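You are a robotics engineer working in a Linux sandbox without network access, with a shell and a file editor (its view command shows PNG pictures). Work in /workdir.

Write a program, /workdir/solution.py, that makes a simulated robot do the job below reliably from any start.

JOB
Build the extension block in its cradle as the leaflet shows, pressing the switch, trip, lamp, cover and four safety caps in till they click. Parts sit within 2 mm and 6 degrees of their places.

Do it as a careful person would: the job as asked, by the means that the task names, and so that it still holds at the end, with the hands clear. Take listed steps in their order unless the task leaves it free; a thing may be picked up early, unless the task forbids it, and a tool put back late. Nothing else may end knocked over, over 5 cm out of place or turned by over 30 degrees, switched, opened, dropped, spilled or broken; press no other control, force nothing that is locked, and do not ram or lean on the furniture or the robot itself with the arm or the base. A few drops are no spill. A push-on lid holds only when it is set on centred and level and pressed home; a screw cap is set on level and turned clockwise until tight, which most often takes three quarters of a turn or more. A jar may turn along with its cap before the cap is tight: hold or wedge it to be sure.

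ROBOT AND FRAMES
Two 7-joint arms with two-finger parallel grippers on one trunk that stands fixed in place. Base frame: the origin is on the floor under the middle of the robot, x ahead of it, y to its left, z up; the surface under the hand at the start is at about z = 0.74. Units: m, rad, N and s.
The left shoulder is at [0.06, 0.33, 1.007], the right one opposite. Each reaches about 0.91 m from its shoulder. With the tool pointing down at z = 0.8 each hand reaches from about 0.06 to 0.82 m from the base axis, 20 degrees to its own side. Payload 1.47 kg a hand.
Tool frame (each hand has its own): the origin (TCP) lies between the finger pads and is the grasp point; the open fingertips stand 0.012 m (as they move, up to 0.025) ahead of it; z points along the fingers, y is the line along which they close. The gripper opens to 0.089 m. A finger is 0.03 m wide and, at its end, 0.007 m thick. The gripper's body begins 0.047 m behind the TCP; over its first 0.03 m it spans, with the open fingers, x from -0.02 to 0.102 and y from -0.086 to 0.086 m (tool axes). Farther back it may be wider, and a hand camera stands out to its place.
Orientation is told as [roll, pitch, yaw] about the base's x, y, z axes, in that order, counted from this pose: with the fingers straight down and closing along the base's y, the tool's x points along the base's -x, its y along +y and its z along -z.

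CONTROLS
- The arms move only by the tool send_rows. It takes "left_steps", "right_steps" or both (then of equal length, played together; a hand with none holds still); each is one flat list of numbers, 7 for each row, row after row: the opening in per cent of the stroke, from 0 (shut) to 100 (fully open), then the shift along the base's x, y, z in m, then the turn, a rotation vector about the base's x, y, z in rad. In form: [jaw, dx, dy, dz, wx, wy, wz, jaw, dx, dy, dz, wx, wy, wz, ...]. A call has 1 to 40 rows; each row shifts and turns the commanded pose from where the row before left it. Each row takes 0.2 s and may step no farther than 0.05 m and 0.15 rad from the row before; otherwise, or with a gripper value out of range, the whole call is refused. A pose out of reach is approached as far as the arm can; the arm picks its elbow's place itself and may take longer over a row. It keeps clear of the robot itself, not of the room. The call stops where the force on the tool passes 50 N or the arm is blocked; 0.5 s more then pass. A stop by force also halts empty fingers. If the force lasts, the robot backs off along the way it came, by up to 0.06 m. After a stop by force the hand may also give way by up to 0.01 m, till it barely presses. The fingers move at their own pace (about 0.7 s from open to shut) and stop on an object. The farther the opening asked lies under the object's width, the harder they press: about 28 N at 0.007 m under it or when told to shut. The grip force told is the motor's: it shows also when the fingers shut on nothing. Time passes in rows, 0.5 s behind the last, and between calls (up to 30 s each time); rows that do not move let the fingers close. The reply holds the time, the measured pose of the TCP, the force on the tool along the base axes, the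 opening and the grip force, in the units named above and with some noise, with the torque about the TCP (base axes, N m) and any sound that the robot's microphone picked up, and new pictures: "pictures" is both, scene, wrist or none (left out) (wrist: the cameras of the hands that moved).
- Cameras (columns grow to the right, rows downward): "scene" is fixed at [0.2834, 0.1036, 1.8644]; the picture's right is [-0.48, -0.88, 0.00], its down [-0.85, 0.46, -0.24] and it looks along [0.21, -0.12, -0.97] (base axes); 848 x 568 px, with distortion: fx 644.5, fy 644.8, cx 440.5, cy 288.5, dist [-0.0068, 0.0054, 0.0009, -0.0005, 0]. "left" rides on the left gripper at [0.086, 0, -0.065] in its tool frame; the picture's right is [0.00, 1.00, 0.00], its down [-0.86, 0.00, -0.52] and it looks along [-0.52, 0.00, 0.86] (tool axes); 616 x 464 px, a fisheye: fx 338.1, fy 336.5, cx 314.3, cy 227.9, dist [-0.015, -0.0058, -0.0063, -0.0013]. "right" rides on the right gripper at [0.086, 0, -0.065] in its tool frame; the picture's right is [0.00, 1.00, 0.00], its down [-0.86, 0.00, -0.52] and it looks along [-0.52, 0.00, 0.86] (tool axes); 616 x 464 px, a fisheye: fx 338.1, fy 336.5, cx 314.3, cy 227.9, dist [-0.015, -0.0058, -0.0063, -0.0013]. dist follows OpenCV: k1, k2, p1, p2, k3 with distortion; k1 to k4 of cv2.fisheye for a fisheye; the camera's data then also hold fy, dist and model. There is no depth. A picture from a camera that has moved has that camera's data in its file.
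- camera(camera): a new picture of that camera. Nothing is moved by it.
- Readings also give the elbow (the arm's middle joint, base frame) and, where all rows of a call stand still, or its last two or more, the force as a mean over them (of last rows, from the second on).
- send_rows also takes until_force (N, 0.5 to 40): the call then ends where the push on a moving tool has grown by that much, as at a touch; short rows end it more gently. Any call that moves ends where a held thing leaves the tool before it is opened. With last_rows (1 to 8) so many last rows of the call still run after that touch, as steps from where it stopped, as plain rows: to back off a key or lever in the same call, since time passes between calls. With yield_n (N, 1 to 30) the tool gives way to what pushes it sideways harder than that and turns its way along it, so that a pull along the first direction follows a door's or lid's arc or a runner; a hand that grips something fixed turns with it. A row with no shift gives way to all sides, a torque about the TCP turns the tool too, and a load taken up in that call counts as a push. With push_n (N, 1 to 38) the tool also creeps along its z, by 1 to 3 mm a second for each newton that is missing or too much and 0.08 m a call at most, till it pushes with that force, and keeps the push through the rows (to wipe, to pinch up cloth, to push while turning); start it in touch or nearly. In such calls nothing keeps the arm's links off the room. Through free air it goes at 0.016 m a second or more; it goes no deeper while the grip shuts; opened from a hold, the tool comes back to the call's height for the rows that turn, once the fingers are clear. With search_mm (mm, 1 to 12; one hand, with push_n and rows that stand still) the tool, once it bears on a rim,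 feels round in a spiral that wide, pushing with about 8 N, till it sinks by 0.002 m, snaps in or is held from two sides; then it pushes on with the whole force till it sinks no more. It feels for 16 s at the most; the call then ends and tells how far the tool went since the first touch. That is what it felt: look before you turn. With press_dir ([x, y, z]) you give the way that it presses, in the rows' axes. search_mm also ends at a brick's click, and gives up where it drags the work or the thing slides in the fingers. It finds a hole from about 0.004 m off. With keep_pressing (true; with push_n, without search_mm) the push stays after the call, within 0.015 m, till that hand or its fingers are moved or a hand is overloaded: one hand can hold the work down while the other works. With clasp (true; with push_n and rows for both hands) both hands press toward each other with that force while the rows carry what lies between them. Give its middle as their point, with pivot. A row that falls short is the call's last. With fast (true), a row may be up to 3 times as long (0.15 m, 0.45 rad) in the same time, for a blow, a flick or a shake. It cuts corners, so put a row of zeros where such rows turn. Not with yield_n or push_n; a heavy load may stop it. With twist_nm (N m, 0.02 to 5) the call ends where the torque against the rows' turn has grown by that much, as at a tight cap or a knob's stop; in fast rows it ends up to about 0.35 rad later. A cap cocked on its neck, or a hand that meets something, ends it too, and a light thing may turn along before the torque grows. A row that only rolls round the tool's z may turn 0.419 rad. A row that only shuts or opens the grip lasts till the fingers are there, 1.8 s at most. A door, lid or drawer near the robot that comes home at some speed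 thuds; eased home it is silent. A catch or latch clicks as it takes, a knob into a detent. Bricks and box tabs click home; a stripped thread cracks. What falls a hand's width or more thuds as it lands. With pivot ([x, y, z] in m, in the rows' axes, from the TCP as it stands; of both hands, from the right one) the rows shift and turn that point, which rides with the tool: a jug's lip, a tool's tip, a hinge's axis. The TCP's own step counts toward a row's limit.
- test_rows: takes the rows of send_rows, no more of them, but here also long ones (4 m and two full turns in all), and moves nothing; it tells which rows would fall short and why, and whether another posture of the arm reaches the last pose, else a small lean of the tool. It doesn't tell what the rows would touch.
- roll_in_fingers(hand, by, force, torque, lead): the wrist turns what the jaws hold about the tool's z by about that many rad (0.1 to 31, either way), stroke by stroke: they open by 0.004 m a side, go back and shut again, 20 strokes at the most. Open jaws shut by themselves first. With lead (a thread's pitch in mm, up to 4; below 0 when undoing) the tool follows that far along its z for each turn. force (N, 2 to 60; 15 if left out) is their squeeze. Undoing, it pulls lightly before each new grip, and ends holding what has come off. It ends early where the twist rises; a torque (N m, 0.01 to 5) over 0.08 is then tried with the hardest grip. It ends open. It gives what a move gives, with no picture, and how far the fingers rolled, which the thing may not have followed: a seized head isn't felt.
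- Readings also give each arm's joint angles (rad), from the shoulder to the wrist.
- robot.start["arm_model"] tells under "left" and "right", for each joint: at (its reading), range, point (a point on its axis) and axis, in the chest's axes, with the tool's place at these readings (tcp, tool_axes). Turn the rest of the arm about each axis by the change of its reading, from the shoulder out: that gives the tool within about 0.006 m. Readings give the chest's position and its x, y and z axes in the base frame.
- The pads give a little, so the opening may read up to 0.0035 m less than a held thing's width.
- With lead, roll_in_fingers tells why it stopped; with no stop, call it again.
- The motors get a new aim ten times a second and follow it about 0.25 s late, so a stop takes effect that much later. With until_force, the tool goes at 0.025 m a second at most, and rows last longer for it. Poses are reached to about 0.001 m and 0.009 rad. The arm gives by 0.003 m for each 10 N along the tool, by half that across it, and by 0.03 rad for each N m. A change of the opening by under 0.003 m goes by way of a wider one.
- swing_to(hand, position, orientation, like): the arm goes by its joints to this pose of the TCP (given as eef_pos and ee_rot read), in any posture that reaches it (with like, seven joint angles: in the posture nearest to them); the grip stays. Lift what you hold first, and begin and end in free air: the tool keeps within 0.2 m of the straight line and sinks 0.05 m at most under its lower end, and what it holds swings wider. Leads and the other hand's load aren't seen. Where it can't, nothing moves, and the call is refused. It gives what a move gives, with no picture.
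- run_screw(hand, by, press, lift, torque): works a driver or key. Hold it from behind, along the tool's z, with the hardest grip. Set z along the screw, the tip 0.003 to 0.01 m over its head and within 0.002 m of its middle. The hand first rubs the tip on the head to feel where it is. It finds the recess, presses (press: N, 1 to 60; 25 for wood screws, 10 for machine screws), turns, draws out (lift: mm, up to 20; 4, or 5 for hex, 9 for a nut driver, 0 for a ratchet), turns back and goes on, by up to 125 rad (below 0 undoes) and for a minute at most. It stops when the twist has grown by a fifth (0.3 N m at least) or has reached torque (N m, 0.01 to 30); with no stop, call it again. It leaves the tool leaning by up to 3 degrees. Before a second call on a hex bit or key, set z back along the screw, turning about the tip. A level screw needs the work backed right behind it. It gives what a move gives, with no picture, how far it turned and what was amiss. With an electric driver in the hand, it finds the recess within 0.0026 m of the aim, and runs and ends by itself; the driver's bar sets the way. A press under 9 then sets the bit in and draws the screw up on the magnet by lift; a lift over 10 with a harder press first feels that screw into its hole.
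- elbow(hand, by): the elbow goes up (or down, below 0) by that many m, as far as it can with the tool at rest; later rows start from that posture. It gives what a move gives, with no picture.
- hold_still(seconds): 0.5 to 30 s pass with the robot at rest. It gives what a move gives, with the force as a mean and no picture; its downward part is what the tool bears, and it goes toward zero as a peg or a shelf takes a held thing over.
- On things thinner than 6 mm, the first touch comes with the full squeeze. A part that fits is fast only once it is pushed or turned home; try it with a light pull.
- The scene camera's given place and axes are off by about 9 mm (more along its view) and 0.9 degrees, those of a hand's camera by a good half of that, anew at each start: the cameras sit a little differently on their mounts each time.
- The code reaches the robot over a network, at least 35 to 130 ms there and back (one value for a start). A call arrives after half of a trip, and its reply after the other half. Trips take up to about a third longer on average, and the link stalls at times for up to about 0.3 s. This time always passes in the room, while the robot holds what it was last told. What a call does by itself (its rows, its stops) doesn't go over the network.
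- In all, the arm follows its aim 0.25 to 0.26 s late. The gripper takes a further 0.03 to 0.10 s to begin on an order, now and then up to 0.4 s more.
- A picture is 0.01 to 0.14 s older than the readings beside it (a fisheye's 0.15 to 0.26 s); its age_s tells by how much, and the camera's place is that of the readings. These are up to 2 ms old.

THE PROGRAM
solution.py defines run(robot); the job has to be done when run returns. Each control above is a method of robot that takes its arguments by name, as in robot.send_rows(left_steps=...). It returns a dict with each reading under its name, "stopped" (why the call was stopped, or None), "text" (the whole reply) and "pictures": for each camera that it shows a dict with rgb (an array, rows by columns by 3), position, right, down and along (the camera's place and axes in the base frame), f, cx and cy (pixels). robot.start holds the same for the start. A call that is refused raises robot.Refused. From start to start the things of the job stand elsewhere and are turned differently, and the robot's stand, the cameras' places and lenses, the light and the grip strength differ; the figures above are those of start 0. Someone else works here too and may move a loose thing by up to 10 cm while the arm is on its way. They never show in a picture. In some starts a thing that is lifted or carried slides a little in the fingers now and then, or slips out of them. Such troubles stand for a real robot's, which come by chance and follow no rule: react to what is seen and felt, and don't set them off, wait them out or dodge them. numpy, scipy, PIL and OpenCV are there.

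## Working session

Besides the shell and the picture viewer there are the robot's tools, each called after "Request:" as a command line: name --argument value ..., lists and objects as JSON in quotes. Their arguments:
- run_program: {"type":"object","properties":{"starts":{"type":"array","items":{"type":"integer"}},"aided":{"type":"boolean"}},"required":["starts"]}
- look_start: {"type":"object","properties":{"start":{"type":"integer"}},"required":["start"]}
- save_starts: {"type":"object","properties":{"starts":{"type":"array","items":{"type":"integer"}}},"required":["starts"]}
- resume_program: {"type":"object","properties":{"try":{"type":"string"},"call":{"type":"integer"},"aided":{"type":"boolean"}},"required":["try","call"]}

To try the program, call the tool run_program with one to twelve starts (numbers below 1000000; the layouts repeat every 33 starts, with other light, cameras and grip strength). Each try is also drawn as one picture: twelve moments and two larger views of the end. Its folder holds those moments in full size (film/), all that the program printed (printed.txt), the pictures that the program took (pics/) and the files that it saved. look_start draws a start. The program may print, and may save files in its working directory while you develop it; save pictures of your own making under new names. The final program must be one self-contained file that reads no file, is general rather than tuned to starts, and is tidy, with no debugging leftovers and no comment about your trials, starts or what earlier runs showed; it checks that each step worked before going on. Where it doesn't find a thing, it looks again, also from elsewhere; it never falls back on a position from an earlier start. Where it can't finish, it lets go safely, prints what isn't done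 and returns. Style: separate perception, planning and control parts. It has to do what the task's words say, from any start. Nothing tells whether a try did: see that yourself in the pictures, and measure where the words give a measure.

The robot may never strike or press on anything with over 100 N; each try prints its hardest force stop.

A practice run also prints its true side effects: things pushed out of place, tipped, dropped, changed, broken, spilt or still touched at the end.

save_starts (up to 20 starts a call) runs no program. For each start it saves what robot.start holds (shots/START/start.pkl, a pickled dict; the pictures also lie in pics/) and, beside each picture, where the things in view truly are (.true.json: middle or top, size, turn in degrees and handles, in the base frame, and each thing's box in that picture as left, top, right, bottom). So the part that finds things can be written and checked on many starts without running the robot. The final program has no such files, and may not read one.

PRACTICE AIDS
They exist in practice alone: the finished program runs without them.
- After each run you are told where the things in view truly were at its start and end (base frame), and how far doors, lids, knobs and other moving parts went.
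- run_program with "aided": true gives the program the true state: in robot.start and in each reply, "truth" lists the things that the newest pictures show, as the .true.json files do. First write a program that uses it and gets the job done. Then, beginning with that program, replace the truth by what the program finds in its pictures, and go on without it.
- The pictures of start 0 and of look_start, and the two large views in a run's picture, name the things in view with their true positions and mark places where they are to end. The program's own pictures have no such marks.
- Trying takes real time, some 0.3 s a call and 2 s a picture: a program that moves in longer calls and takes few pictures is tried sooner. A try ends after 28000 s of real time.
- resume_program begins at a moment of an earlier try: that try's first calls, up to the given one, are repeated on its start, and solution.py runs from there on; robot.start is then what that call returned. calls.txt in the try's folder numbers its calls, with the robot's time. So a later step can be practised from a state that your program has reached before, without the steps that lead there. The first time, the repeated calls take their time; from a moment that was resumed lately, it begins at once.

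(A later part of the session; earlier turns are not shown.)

```bash
cd /workdir; cat src/40_fit*; cat src/20_models*; cat src/25_kinds*; cat src/67_routes*
```

```text
# ======================================================================================
# Perception: exact poses
# ======================================================================================

FREE = stiffness_of(0.01, 0.3)
LEVEL = stiffness_of((0.02, 0.02, 1e-4), (1e-3, 1e-3, 0.5))
PLANAR = stiffness_of((0.02, 0.02, 1e-6), (1e-5, 1e-5, 0.1))
UNROLLED = stiffness_of(0.01, (0.01, 0.3, 0.3))
IN_HAND = stiffness_of((0.002, 0.0006, 0.002), (0.02, 0.06, 0.02))
NEAR_SEAT = stiffness_of(0.0015, 0.06)
COARSE_TO_FINE = (9, 6, 4, 2.5, 2, 1.5)
FINE = (3, 2, 1.5, 1.5)
EDGE_SHARE = 0.15
SIGHT_RANGE = 0.42


def matched_edges(sight, shape, pose, reach, outline=False):
    """A shape's edges in one sight, matched by colour from afar or by contrast from near."""
    outline = outline or reach > 3
    edges = Edges(sight.view, shape, pose, sight.blockers, outline)
    edges.keep(sight.at(apply(pose, shape.edge_points[edges.index]), MAT)[1])
    edges.locate(pose)
    if outline:
        edges.match_outline(sight.likeness(shape), reach)
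    else:
        edges.match_contrast(reach)
    return edges


def refine(sights, shape, pose, stiffness, reaches=COARSE_TO_FINE):
    """Fits a pose to the edges in the sights; a spring ties it to where it began."""
    centred = pose_of(position=shape.middle)
    start = pose = pose @ centred
    for reach in reaches:
        matches = [matched_edges(sight, shape, pose @ inverse(centred), reach) for sight in sights]
        pose = nudged(pose, robust_solve(
            np.vstack([edges.slopes(pose[:3, 3]) for edges in matches]), np.concatenate([e.misses for e in matches]),
            EDGE_SHARE * np.concatenate([e.weights for e in matches]), max(0.5, reach / 4), stiffness, step_between(pose, start)))
    return pose @ inverse(centred)


def coverage(sights, kind, poses, stride=1):
    """For each pose: the pixels that speak for it less those against, and all its pixels in view."""
    points, colours, areas = kind.aspects
    points, colours, inside = points[:, ::stride], colours[:, ::stride], kind.INSIDE // stride
    poses = poses.astype(np.float32)
    net, seen = np.zeros((2, len(poses)))
    centres = apply_all(poses, kind.shape.middle[None])[:, 0]
    for sight in sights:
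        view = sight.view
        ways = view.eye - centres
        near = np.flatnonzero((-ways @ view.camera[:3, 2] > 0.6 * norm(ways) - kind.shape.radius)
                              & (norm(ways) < SIGHT_RANGE + kind.shape.radius))
        aspect = np.argmax((ways[near, None] @ poses[near, :3, :3])[:, 0] @ kind.DIRECTIONS.T, axis=1)
        evidence, open_to_view = sight.at(apply_all(poses[near], points[aspect]), colours[aspect])
        pixels = areas[aspect] * (view.lens.focal[0] / norm(ways[near])) ** 2
        net[near] += pixels * (evidence[:, :inside].mean(axis=1) - evidence[:, inside:].clip(0).mean(axis=1))
        seen[near] += pixels * open_to_view[:, :inside].mean(axis=1)
    return net, seen


class Sighting(Part):
    """A pose of a part, with how well the sights bear it out."""

    def __init__(self, sights, kind, pose):
        super().__init__(kind, pose)
        (net,), (self.seen,) = coverage(sights, kind, pose[None])
        self.fill = net / max(self.seen, 1)
        outline, self.rim = self._support([matched_edges(s, kind.shape, pose, 3, outline=True) for s in sights], 2.5)
        creases, self.sharp = self._support([matched_edges(s, kind.shape, pose, 2) for s in sights], 1.0)
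        self.edges = 8 * outline + 12 * creases
        self.merit = net + self.edges

    def _support(self, matches, tolerance):
        """The length in pixels of the edges that were found in place, and their share."""
        lengths = np.concatenate([self.kind.shape.pitch * norm(edges.rates) for edges in matches])
        found = lengths @ np.concatenate([edges.found(tolerance) for edges in matches])
        return found, found / (lengths.sum() + 10)

    def rank(self):
        return self.merit

    @property
    def quality(self):
        return self.rim * self.sharp * np.clip(self.fill / 0.45, 0, 1) * self.seen / (self.seen + 400)

    @property
    def traced(self):
        """From 0 to 2: how much of its outline and creases shows, which holds in the shade too."""
        return self.rim + self.sharp

    @property
    def trust(self):
        """Above 1 for a thing that is really there."""
        return min(self.fill / 0.15, self.rim / 0.45, self.sharp / 0.4)


def calibrate(views, shell):
    """Fits a hand camera's mount, and the shell's pose, to views of the shell and the fingers."""
    mount, start = NOMINAL_MOUNT, shell
    sights = [Evidence(view) for view in views]
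    wobbles = np.zeros((len(views), 6))
    springs = [stiffness_of(0.01, 0.015), stiffness_of((0.05, 0.05, 3e-4), (1e-4, 1e-4, 0.1))]
    springs = np.diag(np.concatenate([np.diag(s) for s in springs + [stiffness_of(3e-4, 0.002)] * len(views)]))
    for reach in (30, 20, 12, 8, 4, 2.5, 2, 1.5, 1.5):
        slopes, matches = [], []
        for k, sight in enumerate(sights):
            view = sight.view
            view.set_mount(mount)
            to_tool = np.kron(np.eye(2), view.tool[:3, :3])
            for _, pose in view.fingers() if reach < 3 else ():
                matches.append(Edges(view, FINGER, pose))
                matches[-1].locate(pose)
                matches[-1].match_contrast(reach)
                slopes.append(np.pad(-matches[-1].slopes(view.eye) @ to_tool, ((0, 0), (0, len(springs) - 6))))
            view.set_mount(inverse(view.tool) @ nudged(view.camera, wobbles[k]))
            matches.append(matched_edges(sight, SHELL, shell, reach))
            by_camera = -matches[-1].slopes(view.eye)
            slopes.append(np.hstack([by_camera @ to_tool, matches[-1].slopes(shell[:3, 3]),
                                     np.kron(np.eye(len(views))[k], by_camera)]))
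        misses, weights = np.concatenate([e.misses for e in matches]), np.concatenate([e.weights for e in matches])
        pull = np.r_[step_between(mount, NOMINAL_MOUNT), step_between(shell, start), -wobbles.ravel()]
        step = robust_solve(np.vstack(slopes), misses, 0.1 * weights, max(0.5, reach / 4), springs, pull)
        mount, shell = nudged(mount, step[:6]), nudged(shell, step[6:12])
        wobbles += step[12:].reshape(-1, 6)
    return mount, shell, np.mean(np.abs(misses[weights > 0.5]) < 0.7)


# ======================================================================================
# What the things look like (millimetres, z up from each thing's foot)
# ======================================================================================

(MAT, WOOD, PAD, BLUE, BLACK, SLATE, GREY, WHITE,
 ORANGE, BRASS, YELLOW, RED, GREEN, HOLE, NOT_GROUND) = range(15)
VIVID = [ORANGE, BRASS, YELLOW, RED, GREEN]
BOTH = (-1, 1)


def pocket(x, y, length, width, top, wall=1.9):
    """The four chamfered walls of a pocket in the lower shell."""
    signs = np.array([(-1, -1), (1, -1), (1, 1), (-1, 1), (-1, -1)])
    outer = np.array([x, y]) + signs * np.array([length, width]) / 2
    inner = outer - signs * wall
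    return [Solid(BLUE, [(*ring[k], z) for k in (i, i + 1)
                         for ring, z in ((outer, FLOOR), (outer, top), (inner, FLOOR), (inner, top - 1.75))])
            for i in range(4)]


FLOOR = 2.5
OUTLETS = (-22, 18, 58, 98)
SHELL = Shape(
    [box(BLUE, 264, 58, (0, FLOOR)), box(BLUE, (129.5, 132), 58, (0, 15)), box(BLUE, (-132, -129.5), 58, (0, 3.8))]
    + [box(BLUE, 264, sorted((26.5 * s, 29 * s)), (0, 15)) for s in BOTH]
    + [box(BLUE, (-132, -129.5), sorted((8.3 * s, 29 * s)), (0, 15)) for s in BOTH]
    + [box(BLUE, (x - 6, x + 6), sorted((24.1 * s, 26.1 * s)), (FLOOR, 19)) for s in BOTH for x in (-104, 122)]
    + pocket(-112.9, 0, 18.4, 28.6, 6) + pocket(-87, 0, 24.6, 34.6, 7.2) + pocket(-57, -11, 20.6, 22.6, 7.2)
    + [rod(BLUE, [(FLOOR, 14.9), (10.1, 14.9)], at=(-57, 14))]
    + [wall for s in BOTH for wall in pocket(38, 9.5 * s, 160.5, 7.35, 9.7)]
    + [wall for s in BOTH for x in OUTLETS for wall in pocket(x, 19.5 * s, 18.8, 9.25, 9.1)], pitch=5)
SHELL_BULK = Shape([box(BLUE, 264, 58, (0, 15))], pitch=6)

# The board with the cradle and the holders, in the frame of the shell that lies in it.
TABLE_TOP, BOARD_THICKNESS = 0.74, 9
BOARD = Shape(
    [box(WOOD, 780, (-56, 179), (-BOARD_THICKNESS, 0)), box(PAD, 184, (62, 140), (-1, 0.2)),
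     rod(WOOD, [(0, 21), (8, 21)], at=(-345, 42), sides=12), box(WOOD, (-245.5, -225.5), (-39.5, -6.5), (0, 4))]
    + [box(WOOD, (x - 13, x + 13), (y - 17, y + 17), (0, 12)) for x, y in ((205, -23), (271, -23), (337, -23), (205, 42))]
    + [box(WOOD, sorted((34 * s, 50 * s)), sorted((y + 1.9 * t, y + 7 * t)), (0, 5))
       for s in BOTH for t in BOTH for y in (80, 122)]
    + [box(WOOD, sorted((x * s, 142.4 * s)), sorted((y * t, 39.3 * t)), (0, 6.5))
       for s in BOTH for t in BOTH for x, y in ((132.4, 14), (113, 29.4))], pitch=6)

BOARD_TOP = TABLE_TOP + BOARD_THICKNESS * MM
BOARD_SLAB, BOARD_PAD = BOARD.solids[:2]

# The leaflet on its stand, from the middle of its lower edge.
LEAFLET = Shape([Solid(WHITE, [(210 * s, y, z) for s in BOTH for y, z in ((0, 0), (0, 6), (147, 261), (160, 0))])], pitch=30)
LEAFLET_FOOT = Shape([Solid(WHITE, [(210 * s, y, z) for s in BOTH for y, z in ((0, 0), (0, 6), (14, 30), (15, 0))]),
                      box(MAT, 420, (-20, 0), (0, 0.1))], pitch=8)

RAIL = Shape([box(BRASS, 155.6, 3.3, (0, 11.2))]
             + [box(BRASS, (x - 5, x + 5), sorted((1.5 * s, 3 * s)), (7.9, 14))
                for x in (-60, -20, 20, 60) for s in BOTH], pitch=3)
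TERMINAL = Shape([box(WHITE, 14.1, 24, (0, 12.9))]
                 + [rod(BRASS, [(12.9, 3.9), (14, 3.9)], at=(3 * s, 5 * t), sides=12) for s in BOTH for t in BOTH]
                 + [rod(HOLE, [(-7.15, 3.4), (7.15, 3.4)], at=(5 * s, 5.9), sides=12, axis="x") for s in BOTH], pitch=2)
ENTRY = Shape([box(SLATE, 3.25, 15, (0, 17.4)), rod(HOLE, [(-4.35, 7.6), (4.35, 7.6)], at=(0, 8.6), sides=12, axis="x")]
              + [box(SLATE, sorted((1.625 * s, 4.25 * s)), 21.6, (0, 17.4)) for s in BOTH], pitch=2)
SWITCH = Shape([box(BLACK, 19.6, 29.6, (0, 24.7)), box(RED, 17.3, 26.3, (24.7, 29.7)),
                box(RED, 17.3, 26.3, (29.7, 31.7), taper=(2.2, 2.2))])
TRIP = Shape([box(BLACK, 15.6, 17.6, (0, 24.5)), rod(YELLOW, [(24.5, 9.1), (30.6, 9.1), (32, 6)], sides=16)], pitch=2)
LAMP = Shape([rod(GREEN, [(0, 9.2), (24.7, 9.2)], sides=16),
              rod(GREEN, [(24.7, 7.5), (29.2, 7.5), (31.4, 4.3)], sides=16)], pitch=2)
INSERT = Shape([box(GREY, 34.1, 45.2, (15.1, 24.5)), box(GREY, 29.2, 39.4, (24.5, 27.9))]
               + [box(GREY, 13.8, sorted((17.4 * s, 21.8 * s)), (0, 15.1)) for s in BOTH]
               + [rod(HOLE, [(15, 6.4), (28, 6.4)], at=(0, 9.5 * s), sides=12) for s in BOTH], pitch=3)
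CAP = Shape([rod(ORANGE, [(11.6, 29.8), (12.7, 29.8)], sides=28), box(ORANGE, 6.8, 23.8, (12.7, 25))]
            + [rod(ORANGE, [(0, 2.4), (1.5, 4.2), (11.6, 4.2)], at=(0, 9.4 * s), sides=12) for s in BOTH], pitch=2)
COVER = Shape([box(WHITE, x, 58.4, (13.6, 15.6))
               for x in ((-132.2, -95.9), (-78.1, -37.1), (-6.9, 2.9), (33.1, 42.9), (73.1, 82.9), (113.1, 132.2))]
              + [box(WHITE, x, sorted((y * s, 29.2 * s)), (z, 15.6)) for s in BOTH
                 for x, y, z in ((264.4, 20.1, 13.6), ((-95.9, -78.1), 13.35, 13.6), (264.4, 26.7, 0))]
              + [box(WHITE, sorted((129.7 * s, 132.2 * s)), 58.4, (0, 15.6)) for s in BOTH]
              + [rod(HOLE, [(13.5, d), (15.7, d)], at=(-57, y), sides=12) for y, d in ((14, 8.3), (-11, 9.6))], pitch=5)

# One finger: y outward from the face of its pad, z back from its tip (negative).
FINGER = Shape([box(BLACK, 29.2, (0.2, 2.3), (-37.9, -0.2)), box(BLACK, 31.4, (2.3, 7.35), (-39, -1.3)),
                box(BLACK, 16.5, (7.35, 13.8), (-36, -10.3))], pitch=2)
# The room that a finger needs, with the last of its way in.
FINGER_BULK = Shape([box(BLACK, 29.2, (-2, 2.3), (-37.9, -0.2)), FINGER.solids[1],
                     box(BLACK, 16.5, (7.35, 14), (-36, -6.4))], pitch=3)
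KNUCKLE = Shape([Solid(BLACK, [(x * s, y, z) for s in BOTH for x, y, z in (
    (14, 2, -38), (14, 15, -36), (12, 38, -52), (8, 60, -64), (8, 60, -92), (14, 2, -70))])], pitch=8)
# The gripper's body with its camera and plug, and the wrist behind it, in the tool frame.
PALM = Shape([Solid(WHITE, [(x * s, y * t, z) for s in BOTH for t in BOTH
                            for x, y, z in ((21, 45, -47), (30, 52, -65), (38, 52, -100), (38, 42, -150))]),
              Solid(BLACK, [(x, 15 * s, z) for s in BOTH
                            for x, z in ((72, -76), (98, -65), (110, -92), (84, -104))]),
              Solid(BLACK, [(x, 6 * s, z) for s in BOTH for x, z in ((30, -112), (30, -132), (80, -80), (80, -104))]),
              box(BLACK, (-58, -30), 46, (-130, -82)), rod(WHITE, [(-290, 96), (-150, 84)], sides=8)], pitch=10)


def fingertip_lead(opening):
    """How far the linkage puts the fingertips ahead of the tool's origin at an opening."""
    return np.sqrt(0.055 ** 2 - (opening / 2 - 0.009) ** 2) - 0.0299


def finger_poses(opening):
    """The two fingers' poses in the tool frame."""
    return [pose_of(np.diag([s, s, 1.0]), (0, s * opening / 2, fingertip_lead(opening))) for s in BOTH]


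def jaws(tool, opening):
    """The moving bodies of a gripper at a pose."""
    return [(shape, tool @ pose) for shape in (FINGER, KNUCKLE) for pose in finger_poses(opening)]


def gripper(tool, opening):
    return jaws(tool, opening) + [(PALM, tool)]


# ======================================================================================
# The parts of the job, in the leaflet's order, and where they belong in the shell
# ======================================================================================


class Kind:
    """One sort of part: its shape, the ways in which it can lie, and its seats."""

    DIRECTIONS = unit(np.array([p for p in itertools.product(range(-4, 5), repeat=3) if np.abs(p).max() == 4], float))
    INSIDE, AROUND = 96, 24

    def __init__(self, name, shape, seats=(), tips=(), symmetry=2, reversible=False, clicks=False, press_at=(0,)):
        self.name, self.shape, self.clicks = name, shape, clicks
        self.press_points = np.array([(x * MM, 0, shape.high[2]) for x in press_at])
        self.seats = [pose_of(position=np.array(seat) * MM) for seat in seats]
        self.round, self.slender = symmetry > 2, shape.size[0] > 8 * shape.size[1:].max()
        self.twins = np.array([about(shape.middle, turn(Z * 2 * np.pi * k / symmetry) @ turn(X * np.pi * flip))
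                               for flip in range(1 + reversible) for k in range(symmetry)])
        self.lookalikes = [about(shape.middle, rotation) for rotation in Rotation.create_group("O").as_matrix()
                           if (np.abs(np.abs(rotation) @ shape.size / shape.size - 1) < 0.25).all()]
        self.rests = np.array([self._rest(np.radians([*tip, 0])) for tip in ((0, 0), *tips)])

    def _rest(self, tip):
        """The part on the level z = 0, tipped about like that, with its middle over the origin."""
        faces = ConvexHull(self.shape.corners).equations
        face = faces[np.argmin(faces[:, :3] @ turn(tip)[2])]
        rotation = shortest_turn(turn(tip) @ face[:3], -Z) @ turn(tip)
        return pose_of(rotation, [*(-rotation @ self.shape.middle)[:2], -face[3]])

    def aspects(self):
        """For each of many directions: points over what is seen and round it, their colours, and the area."""
        return [np.array(column) for column in zip(*map(self._aspect, self.DIRECTIONS))]

    def _aspect(self, direction):
        shape = self.shape
        seen = np.flatnonzero(shape.skin_normals @ direction > 0.01)
        seen = seen[~shape.crosses(direction, shape.skin_points[seen] + 0.05 * MM * shape.skin_normals[seen])]
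        seen = seen[np.argsort(shape.skin_colours[seen] + 0.618 * seen % 1)]
        sums = np.cumsum(shape.skin_areas[seen] * (shape.skin_normals[seen] @ direction))
        seen = seen[np.searchsorted(sums, (np.arange(self.INSIDE) + 0.5) / self.INSIDE * sums[-1])]
        axes = np.array([perpendicular(direction), np.cross(direction, perpendicular(direction))])
        hull = shape.corners[ConvexHull(shape.corners @ axes.T).vertices]
        sides = np.roll(hull, -1, axis=0) - hull
        ends = np.cumsum(norm(sides @ axes.T))
        places = (np.arange(self.AROUND) + 0.5) / self.AROUND * ends[-1]
        side = np.searchsorted(ends, places)
        around = hull[side] + sides[side] * (1 - (ends[side] - places) / norm(sides[side] @ axes.T))[:, None]
        around += 0.004 * unit(np.cross(sides[side], direction))
        return (np.vstack([shape.skin_points[seen], around]).astype(np.float32),
                np.r_[shape.skin_colours[seen], np.full(self.AROUND, shape.solids[0].colour)], sums[-1])

    def centre(self, pose):
        return apply(pose, self.shape.middle)

    def nearest_rest(self, pose):
        """The part lying over the origin in the way that is nearest to a pose."""
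        rests = (self.rests[:, None] @ self.twins).reshape(-1, 4, 4)
        rest = rests[np.argmax(rests[:, 2, :3] @ pose[2, :3])]
        rotation = shortest_turn(pose[:3, :3] @ rest[2, :3], Z) @ pose[:3, :3]
        return pose_of(rotation, self.centre(rest) - rotation @ self.shape.middle)

    def overlaps(self, pose, other):
        local = apply(inverse(pose), self.centre(other)) - self.shape.middle
        return (np.abs(local) < self.shape.size / 2 + 0.005).all()

    def nearest_twin(self, pose, goal):
        """Of the poses that cannot be told from the given one, the nearest to a goal."""
        twins = pose @ self.twins
        return twins[np.argmax(np.sum(twins[:, :3, :3] * goal[:3, :3], axis=(1, 2)))]

    def offset(self, pose, goal):
        """Distance and angle between two poses of the part, its symmetry allowed for."""
        likeness = (np.sum(self.nearest_twin(pose, goal)[:3, :3] * goal[:3, :3]) - 1) / 2
        angle = np.arccos(np.clip(pose[:3, 2] @ goal[:3, 2] if self.round else likeness, -1, 1))
        return norm(self.centre(pose) - self.centre(goal)), angle


class Part:
    """A part at a pose."""

    def __init__(self, kind, pose):
        self.kind, self.pose = kind, pose

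    @property
    def body(self):
        return self.kind.shape, self.pose

    @property
    def centre(self):
        return self.kind.centre(self.pose)


SHELL_KIND = Kind("shell", SHELL_BULK)
LEAFLET_KIND = Kind("leaflet", LEAFLET_FOOT, symmetry=1)
COVER_KIND = Kind("cover", COVER, [(0, 0, 15)], ((90, 0), (-90, 0), (180, 0)), symmetry=1, clicks=True, press_at=(-115, 122))
ANY_SIDE = ((90, 0), (0, 90), (180, 0))
KINDS = [
    Kind("contact rail", RAIL, [(38, 9.5 * s, FLOOR) for s in BOTH], ((80, 0), (180, 0))),
    Kind("terminal block", TERMINAL, [(-113, 0, FLOOR)], ANY_SIDE),
    Kind("cord entry", ENTRY, [(-130.75, 0, 3.8)], ANY_SIDE[:2], reversible=True),
    Kind("switch", SWITCH, [(-87, 0, FLOOR)], ANY_SIDE, clicks=True),
    Kind("trip", TRIP, [(-57, -11, FLOOR)], ANY_SIDE[:2], clicks=True),
    Kind("lamp", LAMP, [(-57, 14, FLOOR)], ((0, 90),), symmetry=12, clicks=True),
    Kind("outlet insert", INSERT, [(x, 0, FLOOR) for x in OUTLETS], ((90, 0), (0, 55), (180, 0))),
    COVER_KIND,
    Kind("safety cap", CAP, [(x, 0, 21.5) for x in OUTLETS], ((0, 39), (0, 132), (102, 0), (180, 0)), clicks=True),
]


# ======================================================================================
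# Planning: ways through the air, and places to look from
# ======================================================================================

STRIDE = 0.04


def routes(arm, joints, start, goal, cloud, relief):
    """Ways over everything to a goal, the best first: each a rise, and the poses from there on."""
    posture = arm.posture(goal, margin=-0.2)
    if posture is None:
        return
    blend, angle = arm.attitudes(start, joints, goal, posture)
    ways = []
    for pull in (0, 0.08, 0.18):
        first, last = (shifted(pose, -X * np.clip(pose[0, 3] - 0.45, 0, pull)) for pose in (start, goal))
        way = last[:3, 3] - first[:3, 3]
        shares = np.linspace(0, 1, 2 + int(max(norm(way) / STRIDE, angle / 0.115)))
        poses = [pose_of(blend(share), first[:3, 3] + share * way) for share in shares]
        poses = np.array([start, *line(start, first, STRIDE), *poses, *line(last, goal, STRIDE)] if pull else poses)
        lifts = relief.lift(poses, cloud)
        poses[:, 2, 3] = poses[:, 2, 3].clip((poses[:, 2, 3] + lifts)[lifts > 0].max(initial=0))
        ways.append((lifts.max().clip(0) + 0.3 * pull, poses))
    for _, poses in sorted(ways, key=lambda way: way[0]):
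        rise = line(start, poses[0], 0.025) if poses[0, 2, 3] > start[2, 3] else []
        yield rise, list(poses[1:]) + ([poses[-1], *line(poses[-1], goal, 0.025)] if poses[-1, 2, 3] > goal[2, 3] else [])


def camera_pose(point, distance, rotation):
    """The tool pose with that attitude from which the camera looks straight at a point."""
    return pose_of(rotation, point - rotation @ apply(NOMINAL_MOUNT, distance * Z))


def viewpoints(arm, relief, screens, point, distance, heading):
    """Two tool poses that see a point past the screens from different sides, the first from near a heading."""
    bearing = np.arctan2(*(point - arm.shoulder)[1::-1])
    looks = np.array(list(itertools.product(np.array([0.4, 1.0, 1.7, 2.3, 2.9, -2.3, -1.7, -1.0, -0.4]),
                                            (0, -0.3, -0.55, 0.3), (0, 0.03, 0.07))))
    tools = np.array([camera_pose(point, distance + farther, attitude(bearing + arm.outward * yaw, pitch))
                      for yaw, pitch, farther in looks])
    costs = arm.strain(tools) / 2 + 2 * np.abs(looks[:, 1]) + 20 * looks[:, 2]
    sight_lines = np.array([pose_of(rotation, point) for rotation in (tools @ NOMINAL_MOUNT)[:, :3, :3]])
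    costs += 2 * (screens.lift(sight_lines, np.outer(np.arange(0.003, 0.07, 0.002), -Z), aside=0, above=0) > 0)
    costs[relief.lift(tools, hand_cloud(STROKE), aside=12, above=12) > 0] = np.inf
    chosen, wishes = [], 0.5 * np.abs(np.angle(np.exp(1j * (looks[:, 0] - heading))))
    for _ in range(2):
        best = next((k for k in np.argsort(costs + wishes)[:30] if np.isfinite(costs[k]) and arm.reaches(tools[k])), None)
        if best is not None:
            chosen.append(tools[best])
            wishes = 2.5 * np.abs(np.abs(looks[:, 0] - looks[best, 0]) - 1.3)
    return chosen
```

```bash
cd /workdir; cat src/90_job*; cat src/80_fitter*; cat dev/c9.py; cat dev/logs.py; cat dev/sb.sh
```

```text
# ======================================================================================
# The job
# ======================================================================================

ATTEMPTS = 16


class Job:
    """Puts the parts in, in the leaflet's order."""

    def __init__(self, robot):
        self.link = Link(robot)
        self.hands, self.bench = self.link.hands, Bench()
        self.planner = Planner(self.bench, [hand.arm for hand in self.hands])
        self.mover = Mover(self.hands, self.bench, self.planner)
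        self.scout = Scout(self.hands, self.bench, self.mover)
        self.fitter = Fitter(self.hands, self.bench, self.planner, self.mover, self.scout)
        self.pressed, self.audit_due = [], False

    def remaining(self):
        return [(kind, seat) for kind in KINDS for seat in kind.seats
                if not any(seat is taken for _, taken in self.bench.seated)]

    def work(self):
        self.persist(self.scout.survey)
        while self.remaining():
            self.audit_due = self.remaining()[0][0] is COVER_KIND
            self.persist(lambda: self.advance(*self.remaining()[0]))

    def persist(self, step):
        """Repeats a step until it is done; after a setback the hands are emptied and the looks come from elsewhere."""
        for _ in range(ATTEMPTS):
            try:
                self.fitter.empty_hands()
                if step() is not False:
                    self.scout.heading = 0.4
                    return
            except Setback as setback:
                print(f"Trying again: {setback}.")
                self.scout.heading += 1.3
                self.audit_due |= self.fitter.meddled
        raise Setback("too many attempts at one step")

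    def advance(self, kind, seat):
        """Takes a part one move nearer to a seat. Tells whether it is home."""
        if self.audit_due and not self.audit():
            return False
        bench, goal = self.bench, self.bench.shell @ seat
        if not any(part.kind is kind for part in bench.loose):
            self.scout.search(kind)
        part = max((part for part in bench.loose if part.kind is kind),
                   key=lambda part: part.centre[1] + 2 * kind.overlaps(goal, part.pose))
        finder = self.scout.inspect(part)
        distance, angle = kind.offset(part.pose, goal)
        if distance < 0.004 and angle < 0.2 and not any(seat is other for other in self.pressed):
            self.pressed.append(seat)
            return self.accept(part, seat, self.fitter.press(kind, seat))
        drag = self.planner.dragging(part)
        if drag:
            self.fitter.drag(part, *drag)
            return False
        plan = self.planner.plan(part, seat)
        if plan is None:
            self.make_room(part, seat)
            return False
        clicked = self.fitter.carry_out(part, plan, finder)
        return plan.seats and self.accept(part, seat, clicked or kind.clicks and self.fitter.press(kind, seat))

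    def accept(self, part, seat, clicked):
        """A part counts as done once it has clicked or is seen in its seat."""
        self.bench.seat(part, seat)
        if not (self.scout.check_seat(part.kind, seat) or clicked):
            self.bench.unseat(part.kind, seat)
            raise Setback(f"the {part.kind.name} is not seen in its seat")
        if self.link.pops:
            self.link.pops = 0
            for kind, taken in self.bench.seated:
                if kind.clicks:
                    self.fitter.press(kind, taken)
        return True

    def audit(self):
        """Tells whether all that was put in is still in place; what is not has to be done again."""
        upset = [entry for entry in self.scout.audit() if not self.scout.check_seat(*entry)]
        for kind, seat in upset:
            self.bench.unseat(kind, seat)
        self.audit_due = self.fitter.meddled = False
        return not upset

    def make_room(self, part, seat):
        """Takes away the nearest of the parts that block a part or its seat."""
        bench = self.bench
        own = np.vstack([apply(pose, part.kind.shape.cloud[::10]) for pose in (part.pose, bench.shell @ seat)])
        gaps = {other: other.kind.shape.distance(apply(inverse(other.pose), own)).min() for other in bench.loose}
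        near = sorted((other for other in gaps if other is not part and gaps[other] < 0.06), key=gaps.get)
        for other in near if self.planner.plan(part, seat, without=near) else ():
            if self.planner.clearing(other):
                finder = self.scout.inspect(other)
                plan = self.planner.clearing(other)
                if plan:
                    self.fitter.carry_out(other, plan, finder)
                    return
        raise Setback(f"no way was found to take up the {part.kind.name} and put it in")

    def leave(self):
        """Lets go of everything and takes both hands out of the way."""
        for step in (self.fitter.empty_hands, *(functools.partial(self.mover.park, hand) for hand in self.hands)):
            try:
                step()
            except Setback as setback:
                print(f"While leaving: {setback}.")


def run(robot):
    job = Job(robot)
    try:
        job.work()
    except Setback as setback:
        print(f"Giving up: {setback}.")
    job.leave()
    undone = [kind.name for kind, _ in job.remaining()]
    print(f"Not done: {', '.join(undone)}." if undone else "The extension block is built.")
# ======================================================================================
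# Control: taking parts up, handing them over, and putting them in
# ======================================================================================

GIVE = 0.0005  # metres that the aim has to go on for each newton of push
PROBES = [0, *(0.0012 * way for way in (X, -X, Y, -Y)), *(0.0015 * (s * X + t * Y) for s in BOTH for t in BOTH)]


class Fitter:
    """Carries out plans."""

    def __init__(self, hands, bench, planner, mover, scout):
        self.hands, self.bench, self.planner, self.mover, self.scout = hands, bench, planner, mover, scout
        self.link = hands[0].link
        self.meddled = False  # whether a part has been over the block and did not end in its seat

    def carry_out(self, part, plan, finder):
        """Moves a part as planned. Tells whether a click was heard as it went in."""
        hand, place = self.hands[plan.place.hand], inverse(self.bench.shell) @ plan.place.pose
        self._pick(part, plan.pick, finder)
        if plan.handover:
            self._hand_over(*plan.handover)
        self.meddled, clicks = plan.seats, self.link.clicks
        if not plan.seats:
            self._lower(hand, self._hover(hand, place))
        elif not any(self._insert(hand, self._hover(hand, place), probes) for probes in (PROBES[:5], PROBES)):
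            self._fail(hand, plan.place.tool, f"the {part.kind.name} did not go into its seat")
        self._let_go(hand, part)
        self.meddled = False
        return self.link.clicks > clicks

    def _fail(self, hand, tool, reason):
        self.planner.failures.append((hand.index, tool))
        raise Setback(reason)

    def _pick(self, part, stance, finder):
        hand = self.hands[stance.hand]
        self.mover.travel(hand, backed(stance.tool, STANDOFF), stance.width + self.planner.spare(part, stance))
        step, across = step_between(stance.tool, self.scout.recheck(part, hand, finder) @ stance.tool), stance.tool[:3, 0]
        step[3:] -= across * (step[3:] @ across)  # the pads square up a sideways lean by themselves
        self._seize(hand, part.kind, stance, nudged(stance.tool, step))
        self.bench.lose(part)

    def _seize(self, hand, kind, stance, tool):
        """Comes in along the fingers, feels for the ground under a flat part, shuts, and checks the width held."""
        opening, standoff = hand.jaw, backed(tool, STANDOFF)
        hand.follow([*line(hand.aim, standoff, 0.005), *line(standoff, tool, 0.005)], until_force=5)
        if norm(step_between(hand.pose, tool)[:3]) < 0.003:
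            if apply(tool, hand_cloud(stance.width))[:, 2].min() < ground_level(self.bench.shell, tool[:3, 3]) + 0.003:
                hand.glide(shifted(hand.aim, -0.005 * Z), 0.001, until_force=2.5)
            hand.set_jaw(0)
            if hand.opening > SHUT and abs(hand.opening - stance.width) < 0.0032:
                miss = apply(inverse(hand.pose), tool[:3, 3])
                hand.load = Part(kind, shifted(inverse(stance.tool) @ stance.pose, miss * (1, 0, 1)))
                return
            hand.set_jaw(opening)
        hand.glide(standoff, 0.01)
        self._fail(hand, tool, f"the fingers did not get hold of the {kind.name}")

    def _hand_over(self, giving, taking):
        giver, taker = self.hands[giving.hand], self.hands[taking.hand]
        self.mover.travel(giver, giving.tool)
        self.mover.travel(taker, backed(taking.tool, WITHDRAWAL), taking.width + 2 * LEAST_SPARE, alone=False)
        try:
            taker.glide(backed(taking.tool, STANDOFF))
            self.scout.check_load(giver, taker)
            grasp = inverse(taking.pose) @ taking.tool
            pair = Grasps([(inverse(giver.load.pose), giving.width, 0), (grasp, taking.width, 0)])
            if pair.gaps([0], [1])[0] < 0.001:
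                raise Setback(f"the {giver.load.kind.name} has slid too far to be handed over")
            self._seize(taker, giver.load.kind, taking, giver.pose @ giver.load.pose @ grasp)
            giver.load = None
            giver.set_jaw(giving.width + 2 * LEAST_SPARE)
        finally:
            empty = taker if giver.load else giver
            empty.glide(backed(empty.aim, WITHDRAWAL), 0.02)
            self.mover.park(empty)

    def _hover(self, hand, place):
        """Brings a part over a place in the shell's frame and trues it up there. Gives the tool's pose for that place."""
        relief, tool = self.bench.relief(), self.bench.shell @ place @ inverse(hand.load.pose)
        lift = max(0.022, relief.lift(tool[None], hand_cloud(hand.opening, hand.load), aside=8, above=8)[0])
        if norm(hand.aim[:3, 3] - tool[:3, 3]) > lift:
            self.mover.travel(hand, shifted(tool, lift * Z))
        else:
            hand.glide(shifted(tool, lift * Z), 0.01)
        slid = self.scout.check_load(hand)
        tool = self.bench.shell @ place @ inverse(hand.load.pose)
        if slid and np.isinf(self.bench.relief().crowding(tool[None], np.array([hand.opening]))[0]):
            raise Setback(f"the {hand.load.kind.name} has slid too far in the fingers")
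        hand.glide(shifted(tool, lift * Z), 0.005)
        return tool

    def _sink(self, hand, tool, force, step):
        """Goes straight down until it pushes with about that force. Gives the height left to the tool's goal."""
        bottom = min(tool[2, 3], hand.aim[2, 3]) - force * GIVE
        hand.glide(shifted(hand.aim, Z * (bottom - hand.aim[2, 3])), step, until_force=force)
        return hand.pose[2, 3] - tool[2, 3]

    def _lower(self, hand, tool):
        if self._sink(hand, tool, 3, 0.004) > 0.005:
            self._fail(hand, tool, f"something is in the way of the {hand.load.kind.name}")

    def _insert(self, hand, tool, probes):
        """Lowers a part and pushes it home; where it catches, it is lifted and tried a little aside. Tells whether it went in."""
        kind, clicks = hand.load.kind, self.link.clicks
        for probe in probes:
            if probe is not PROBES[0]:
                lifted = shifted(hand.aim, 0.004 * Z)
                hand.follow([lifted, shifted(tool, probe + Z * (lifted[2, 3] - tool[2, 3]))])
            if self._sink(hand, tool, 5, 0.004) < 0.003 or self._sink(hand, tool, 10, 0.002) < 0.003:
                for force in (8, 14, 19) if kind.clicks else (8,):
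                    if force == 8 or self.link.clicks == clicks:
                        hand.glide(shifted(hand.aim, Z * (hand.pose[2, 3] - force * GIVE - hand.aim[2, 3])), 0.002)
            if hand.pose[2, 3] - tool[2, 3] < 0.002 or self.link.clicks > clicks:
                return True
        hand.glide(shifted(hand.aim, Z * max(0.004, tool[2, 3] + 0.018 - hand.aim[2, 3])), 0.01)
        return False

    def _let_go(self, hand, part):
        """Takes the push off, opens a little and draws back."""
        hand.glide(hand.pose, 0.01)
        part.pose, hand.load = hand.pose @ hand.load.pose, None
        self.bench.loose.append(part)
        hand.set_jaw(hand.opening + LEAST_SPARE)
        hand.glide(backed(hand.aim, STANDOFF), 0.012)

    def press(self, kind, seat):
        """Presses with shut fingers on a part that lies in its seat. Tells whether that made a click."""
        clicks = self.link.clicks
        for point in apply(self.bench.shell @ seat, kind.press_points):
            stance = self.planner.pressing(point)
            if stance:
                hand, tool = self.hands[stance.hand], shifted(stance.tool, -PRESS_GAP * Z)
                self.mover.travel(hand, shifted(tool, 0.015 * Z), 0)
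                self._sink(hand, tool, 16 if kind.clicks else 6, 0.002)
                hand.glide(shifted(tool, 0.03 * Z), 0.01)
        return self.link.clicks > clicks

    def drag(self, part, start, end):
        """Presses lightly on a part with shut fingers and draws it along."""
        hand, shift = self.hands[start.hand], end.tool[:3, 3] - start.tool[:3, 3]
        self.planner.failures.append((hand.index, start.tool))
        self.mover.travel(hand, shifted(start.tool, 0.02 * Z), 0)
        if self._sink(hand, shifted(start.tool, -0.002 * Z), 3, 0.002) < 0.004:
            hand.glide(shifted(hand.aim, shift), 0.004, push_n=4, press_dir=[0, 0, -1])
            part.pose = shifted(part.pose, DRAG_SHARE * shift)
        hand.aim = shifted(hand.aim, Z * (hand.pose[2, 3] - hand.aim[2, 3]))
        hand.glide(shifted(hand.aim, 0.03 * Z), 0.01)

    def empty_hands(self):
        """Lays down on the mat whatever a hand still holds."""
        for hand in self.hands:
            if hand.load and hand.opening < SHUT:
                self.bench.last_seen[hand.load.kind] = np.r_[hand.pose[:2, 3], TABLE_TOP]
                hand.load = None
            if hand.load:
                stance = self.planner.release(hand.index, hand.load, hand.opening)
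                if stance is None:
                    raise Setback(f"there is no place to lay down the {hand.load.kind.name}")
                self._lower(hand, self._hover(hand, inverse(self.bench.shell) @ stance.pose))
                self._let_go(hand, Part(hand.load.kind, stance.pose))


exec(open('/workdir/dev/logs.py').read())
np.set_printoptions(precision=3, suppress=True, linewidth=200); np.seterr(all='ignore')
for run in sys.argv[1:]:
    L=Log(run); sv=L.of('survey')[0]; print(run,'final yaw axis',sv[1]['shell'][:3,0])
    ns=[n for n,r in L.views.items() if n<=18 and (r[7]==NOMINAL_MOUNT).all()]
    for h in (0,1):
        vs=[L.view(n) for n in ns if L.views[n][3]==h]; print(' hand',h,[(v.number,round(v.opening*1000)) for v in vs])
        own=[v for v in vs if norm(v.eye[2]-0.75)>0.2 and v.opening>0.085][:4]; cal=[v for v in vs if v not in own]
        if h==0: rough=Finder([Evidence(v,None) for v in own],None).find_shell()
        for s in rough@SHELL_KIND.twins:
            m,sh,share=calibrate(cal,s); print('   ',len(cal),s[:3,3],s[:3,0],'->',sh[:3,3],sh[:3,0],'share %.2f'%share,step_between(NOMINAL_MOUNT,m))
exec(open('/workdir/dev/core.py').read())
def records(run):
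    out=[]
    with open(f'/workdir/runs/{run}/log.pks','rb') as f:
        while True:
            try: out.append(pickle.load(f))
            except EOFError: break
            except pickle.UnpicklingError: break
    return out
class Log:
    def __init__(s,run):
        s.recs=records(run); s.views={r[1]:r for r in s.recs if r[0]=='view'}
    def view(s,n):
        _,num,call,hand,p,tool,opening,mount,truth=s.views[n]
        p=dict(p); p['rgb']=cv2.imdecode(p['rgb'],1); v=View(p,tool,opening,mount); v.truth=truth; v.call=call; v.hand=hand; v.number=n; return v
    def of(s,tag): return [r for r in s.recs if r[0]==tag]
KIND={k.name:k for k in KINDS}
def bench_of(st):
    b=Bench(); b.shell=st['shell']; b.leaflet=st['leaflet']; b.clutter=st['clutter']
    b.loose=[Part(KIND[n],p) for n,p in st['loose']]; b.seated=[(KIND[n],next(x for x in KIND[n].seats if np.allclose(x,s))) for n,s in st['seated']]; return b
#!/bin/bash
# setbacks with context:  sb.sh run [before after]
for f in /workdir/runs/$1_*/trace.txt; do echo "#### $(basename $(dirname $f)) $(tail -1 $f)"; grep -v "block \[\|seat \[\|heard\|unw\|swing_to None\|swing_to was" $f | cut -c1-160 | grep -B${2:-5} -A${3:-1} "SETBACK\|Traceback\|  drag"; done
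```

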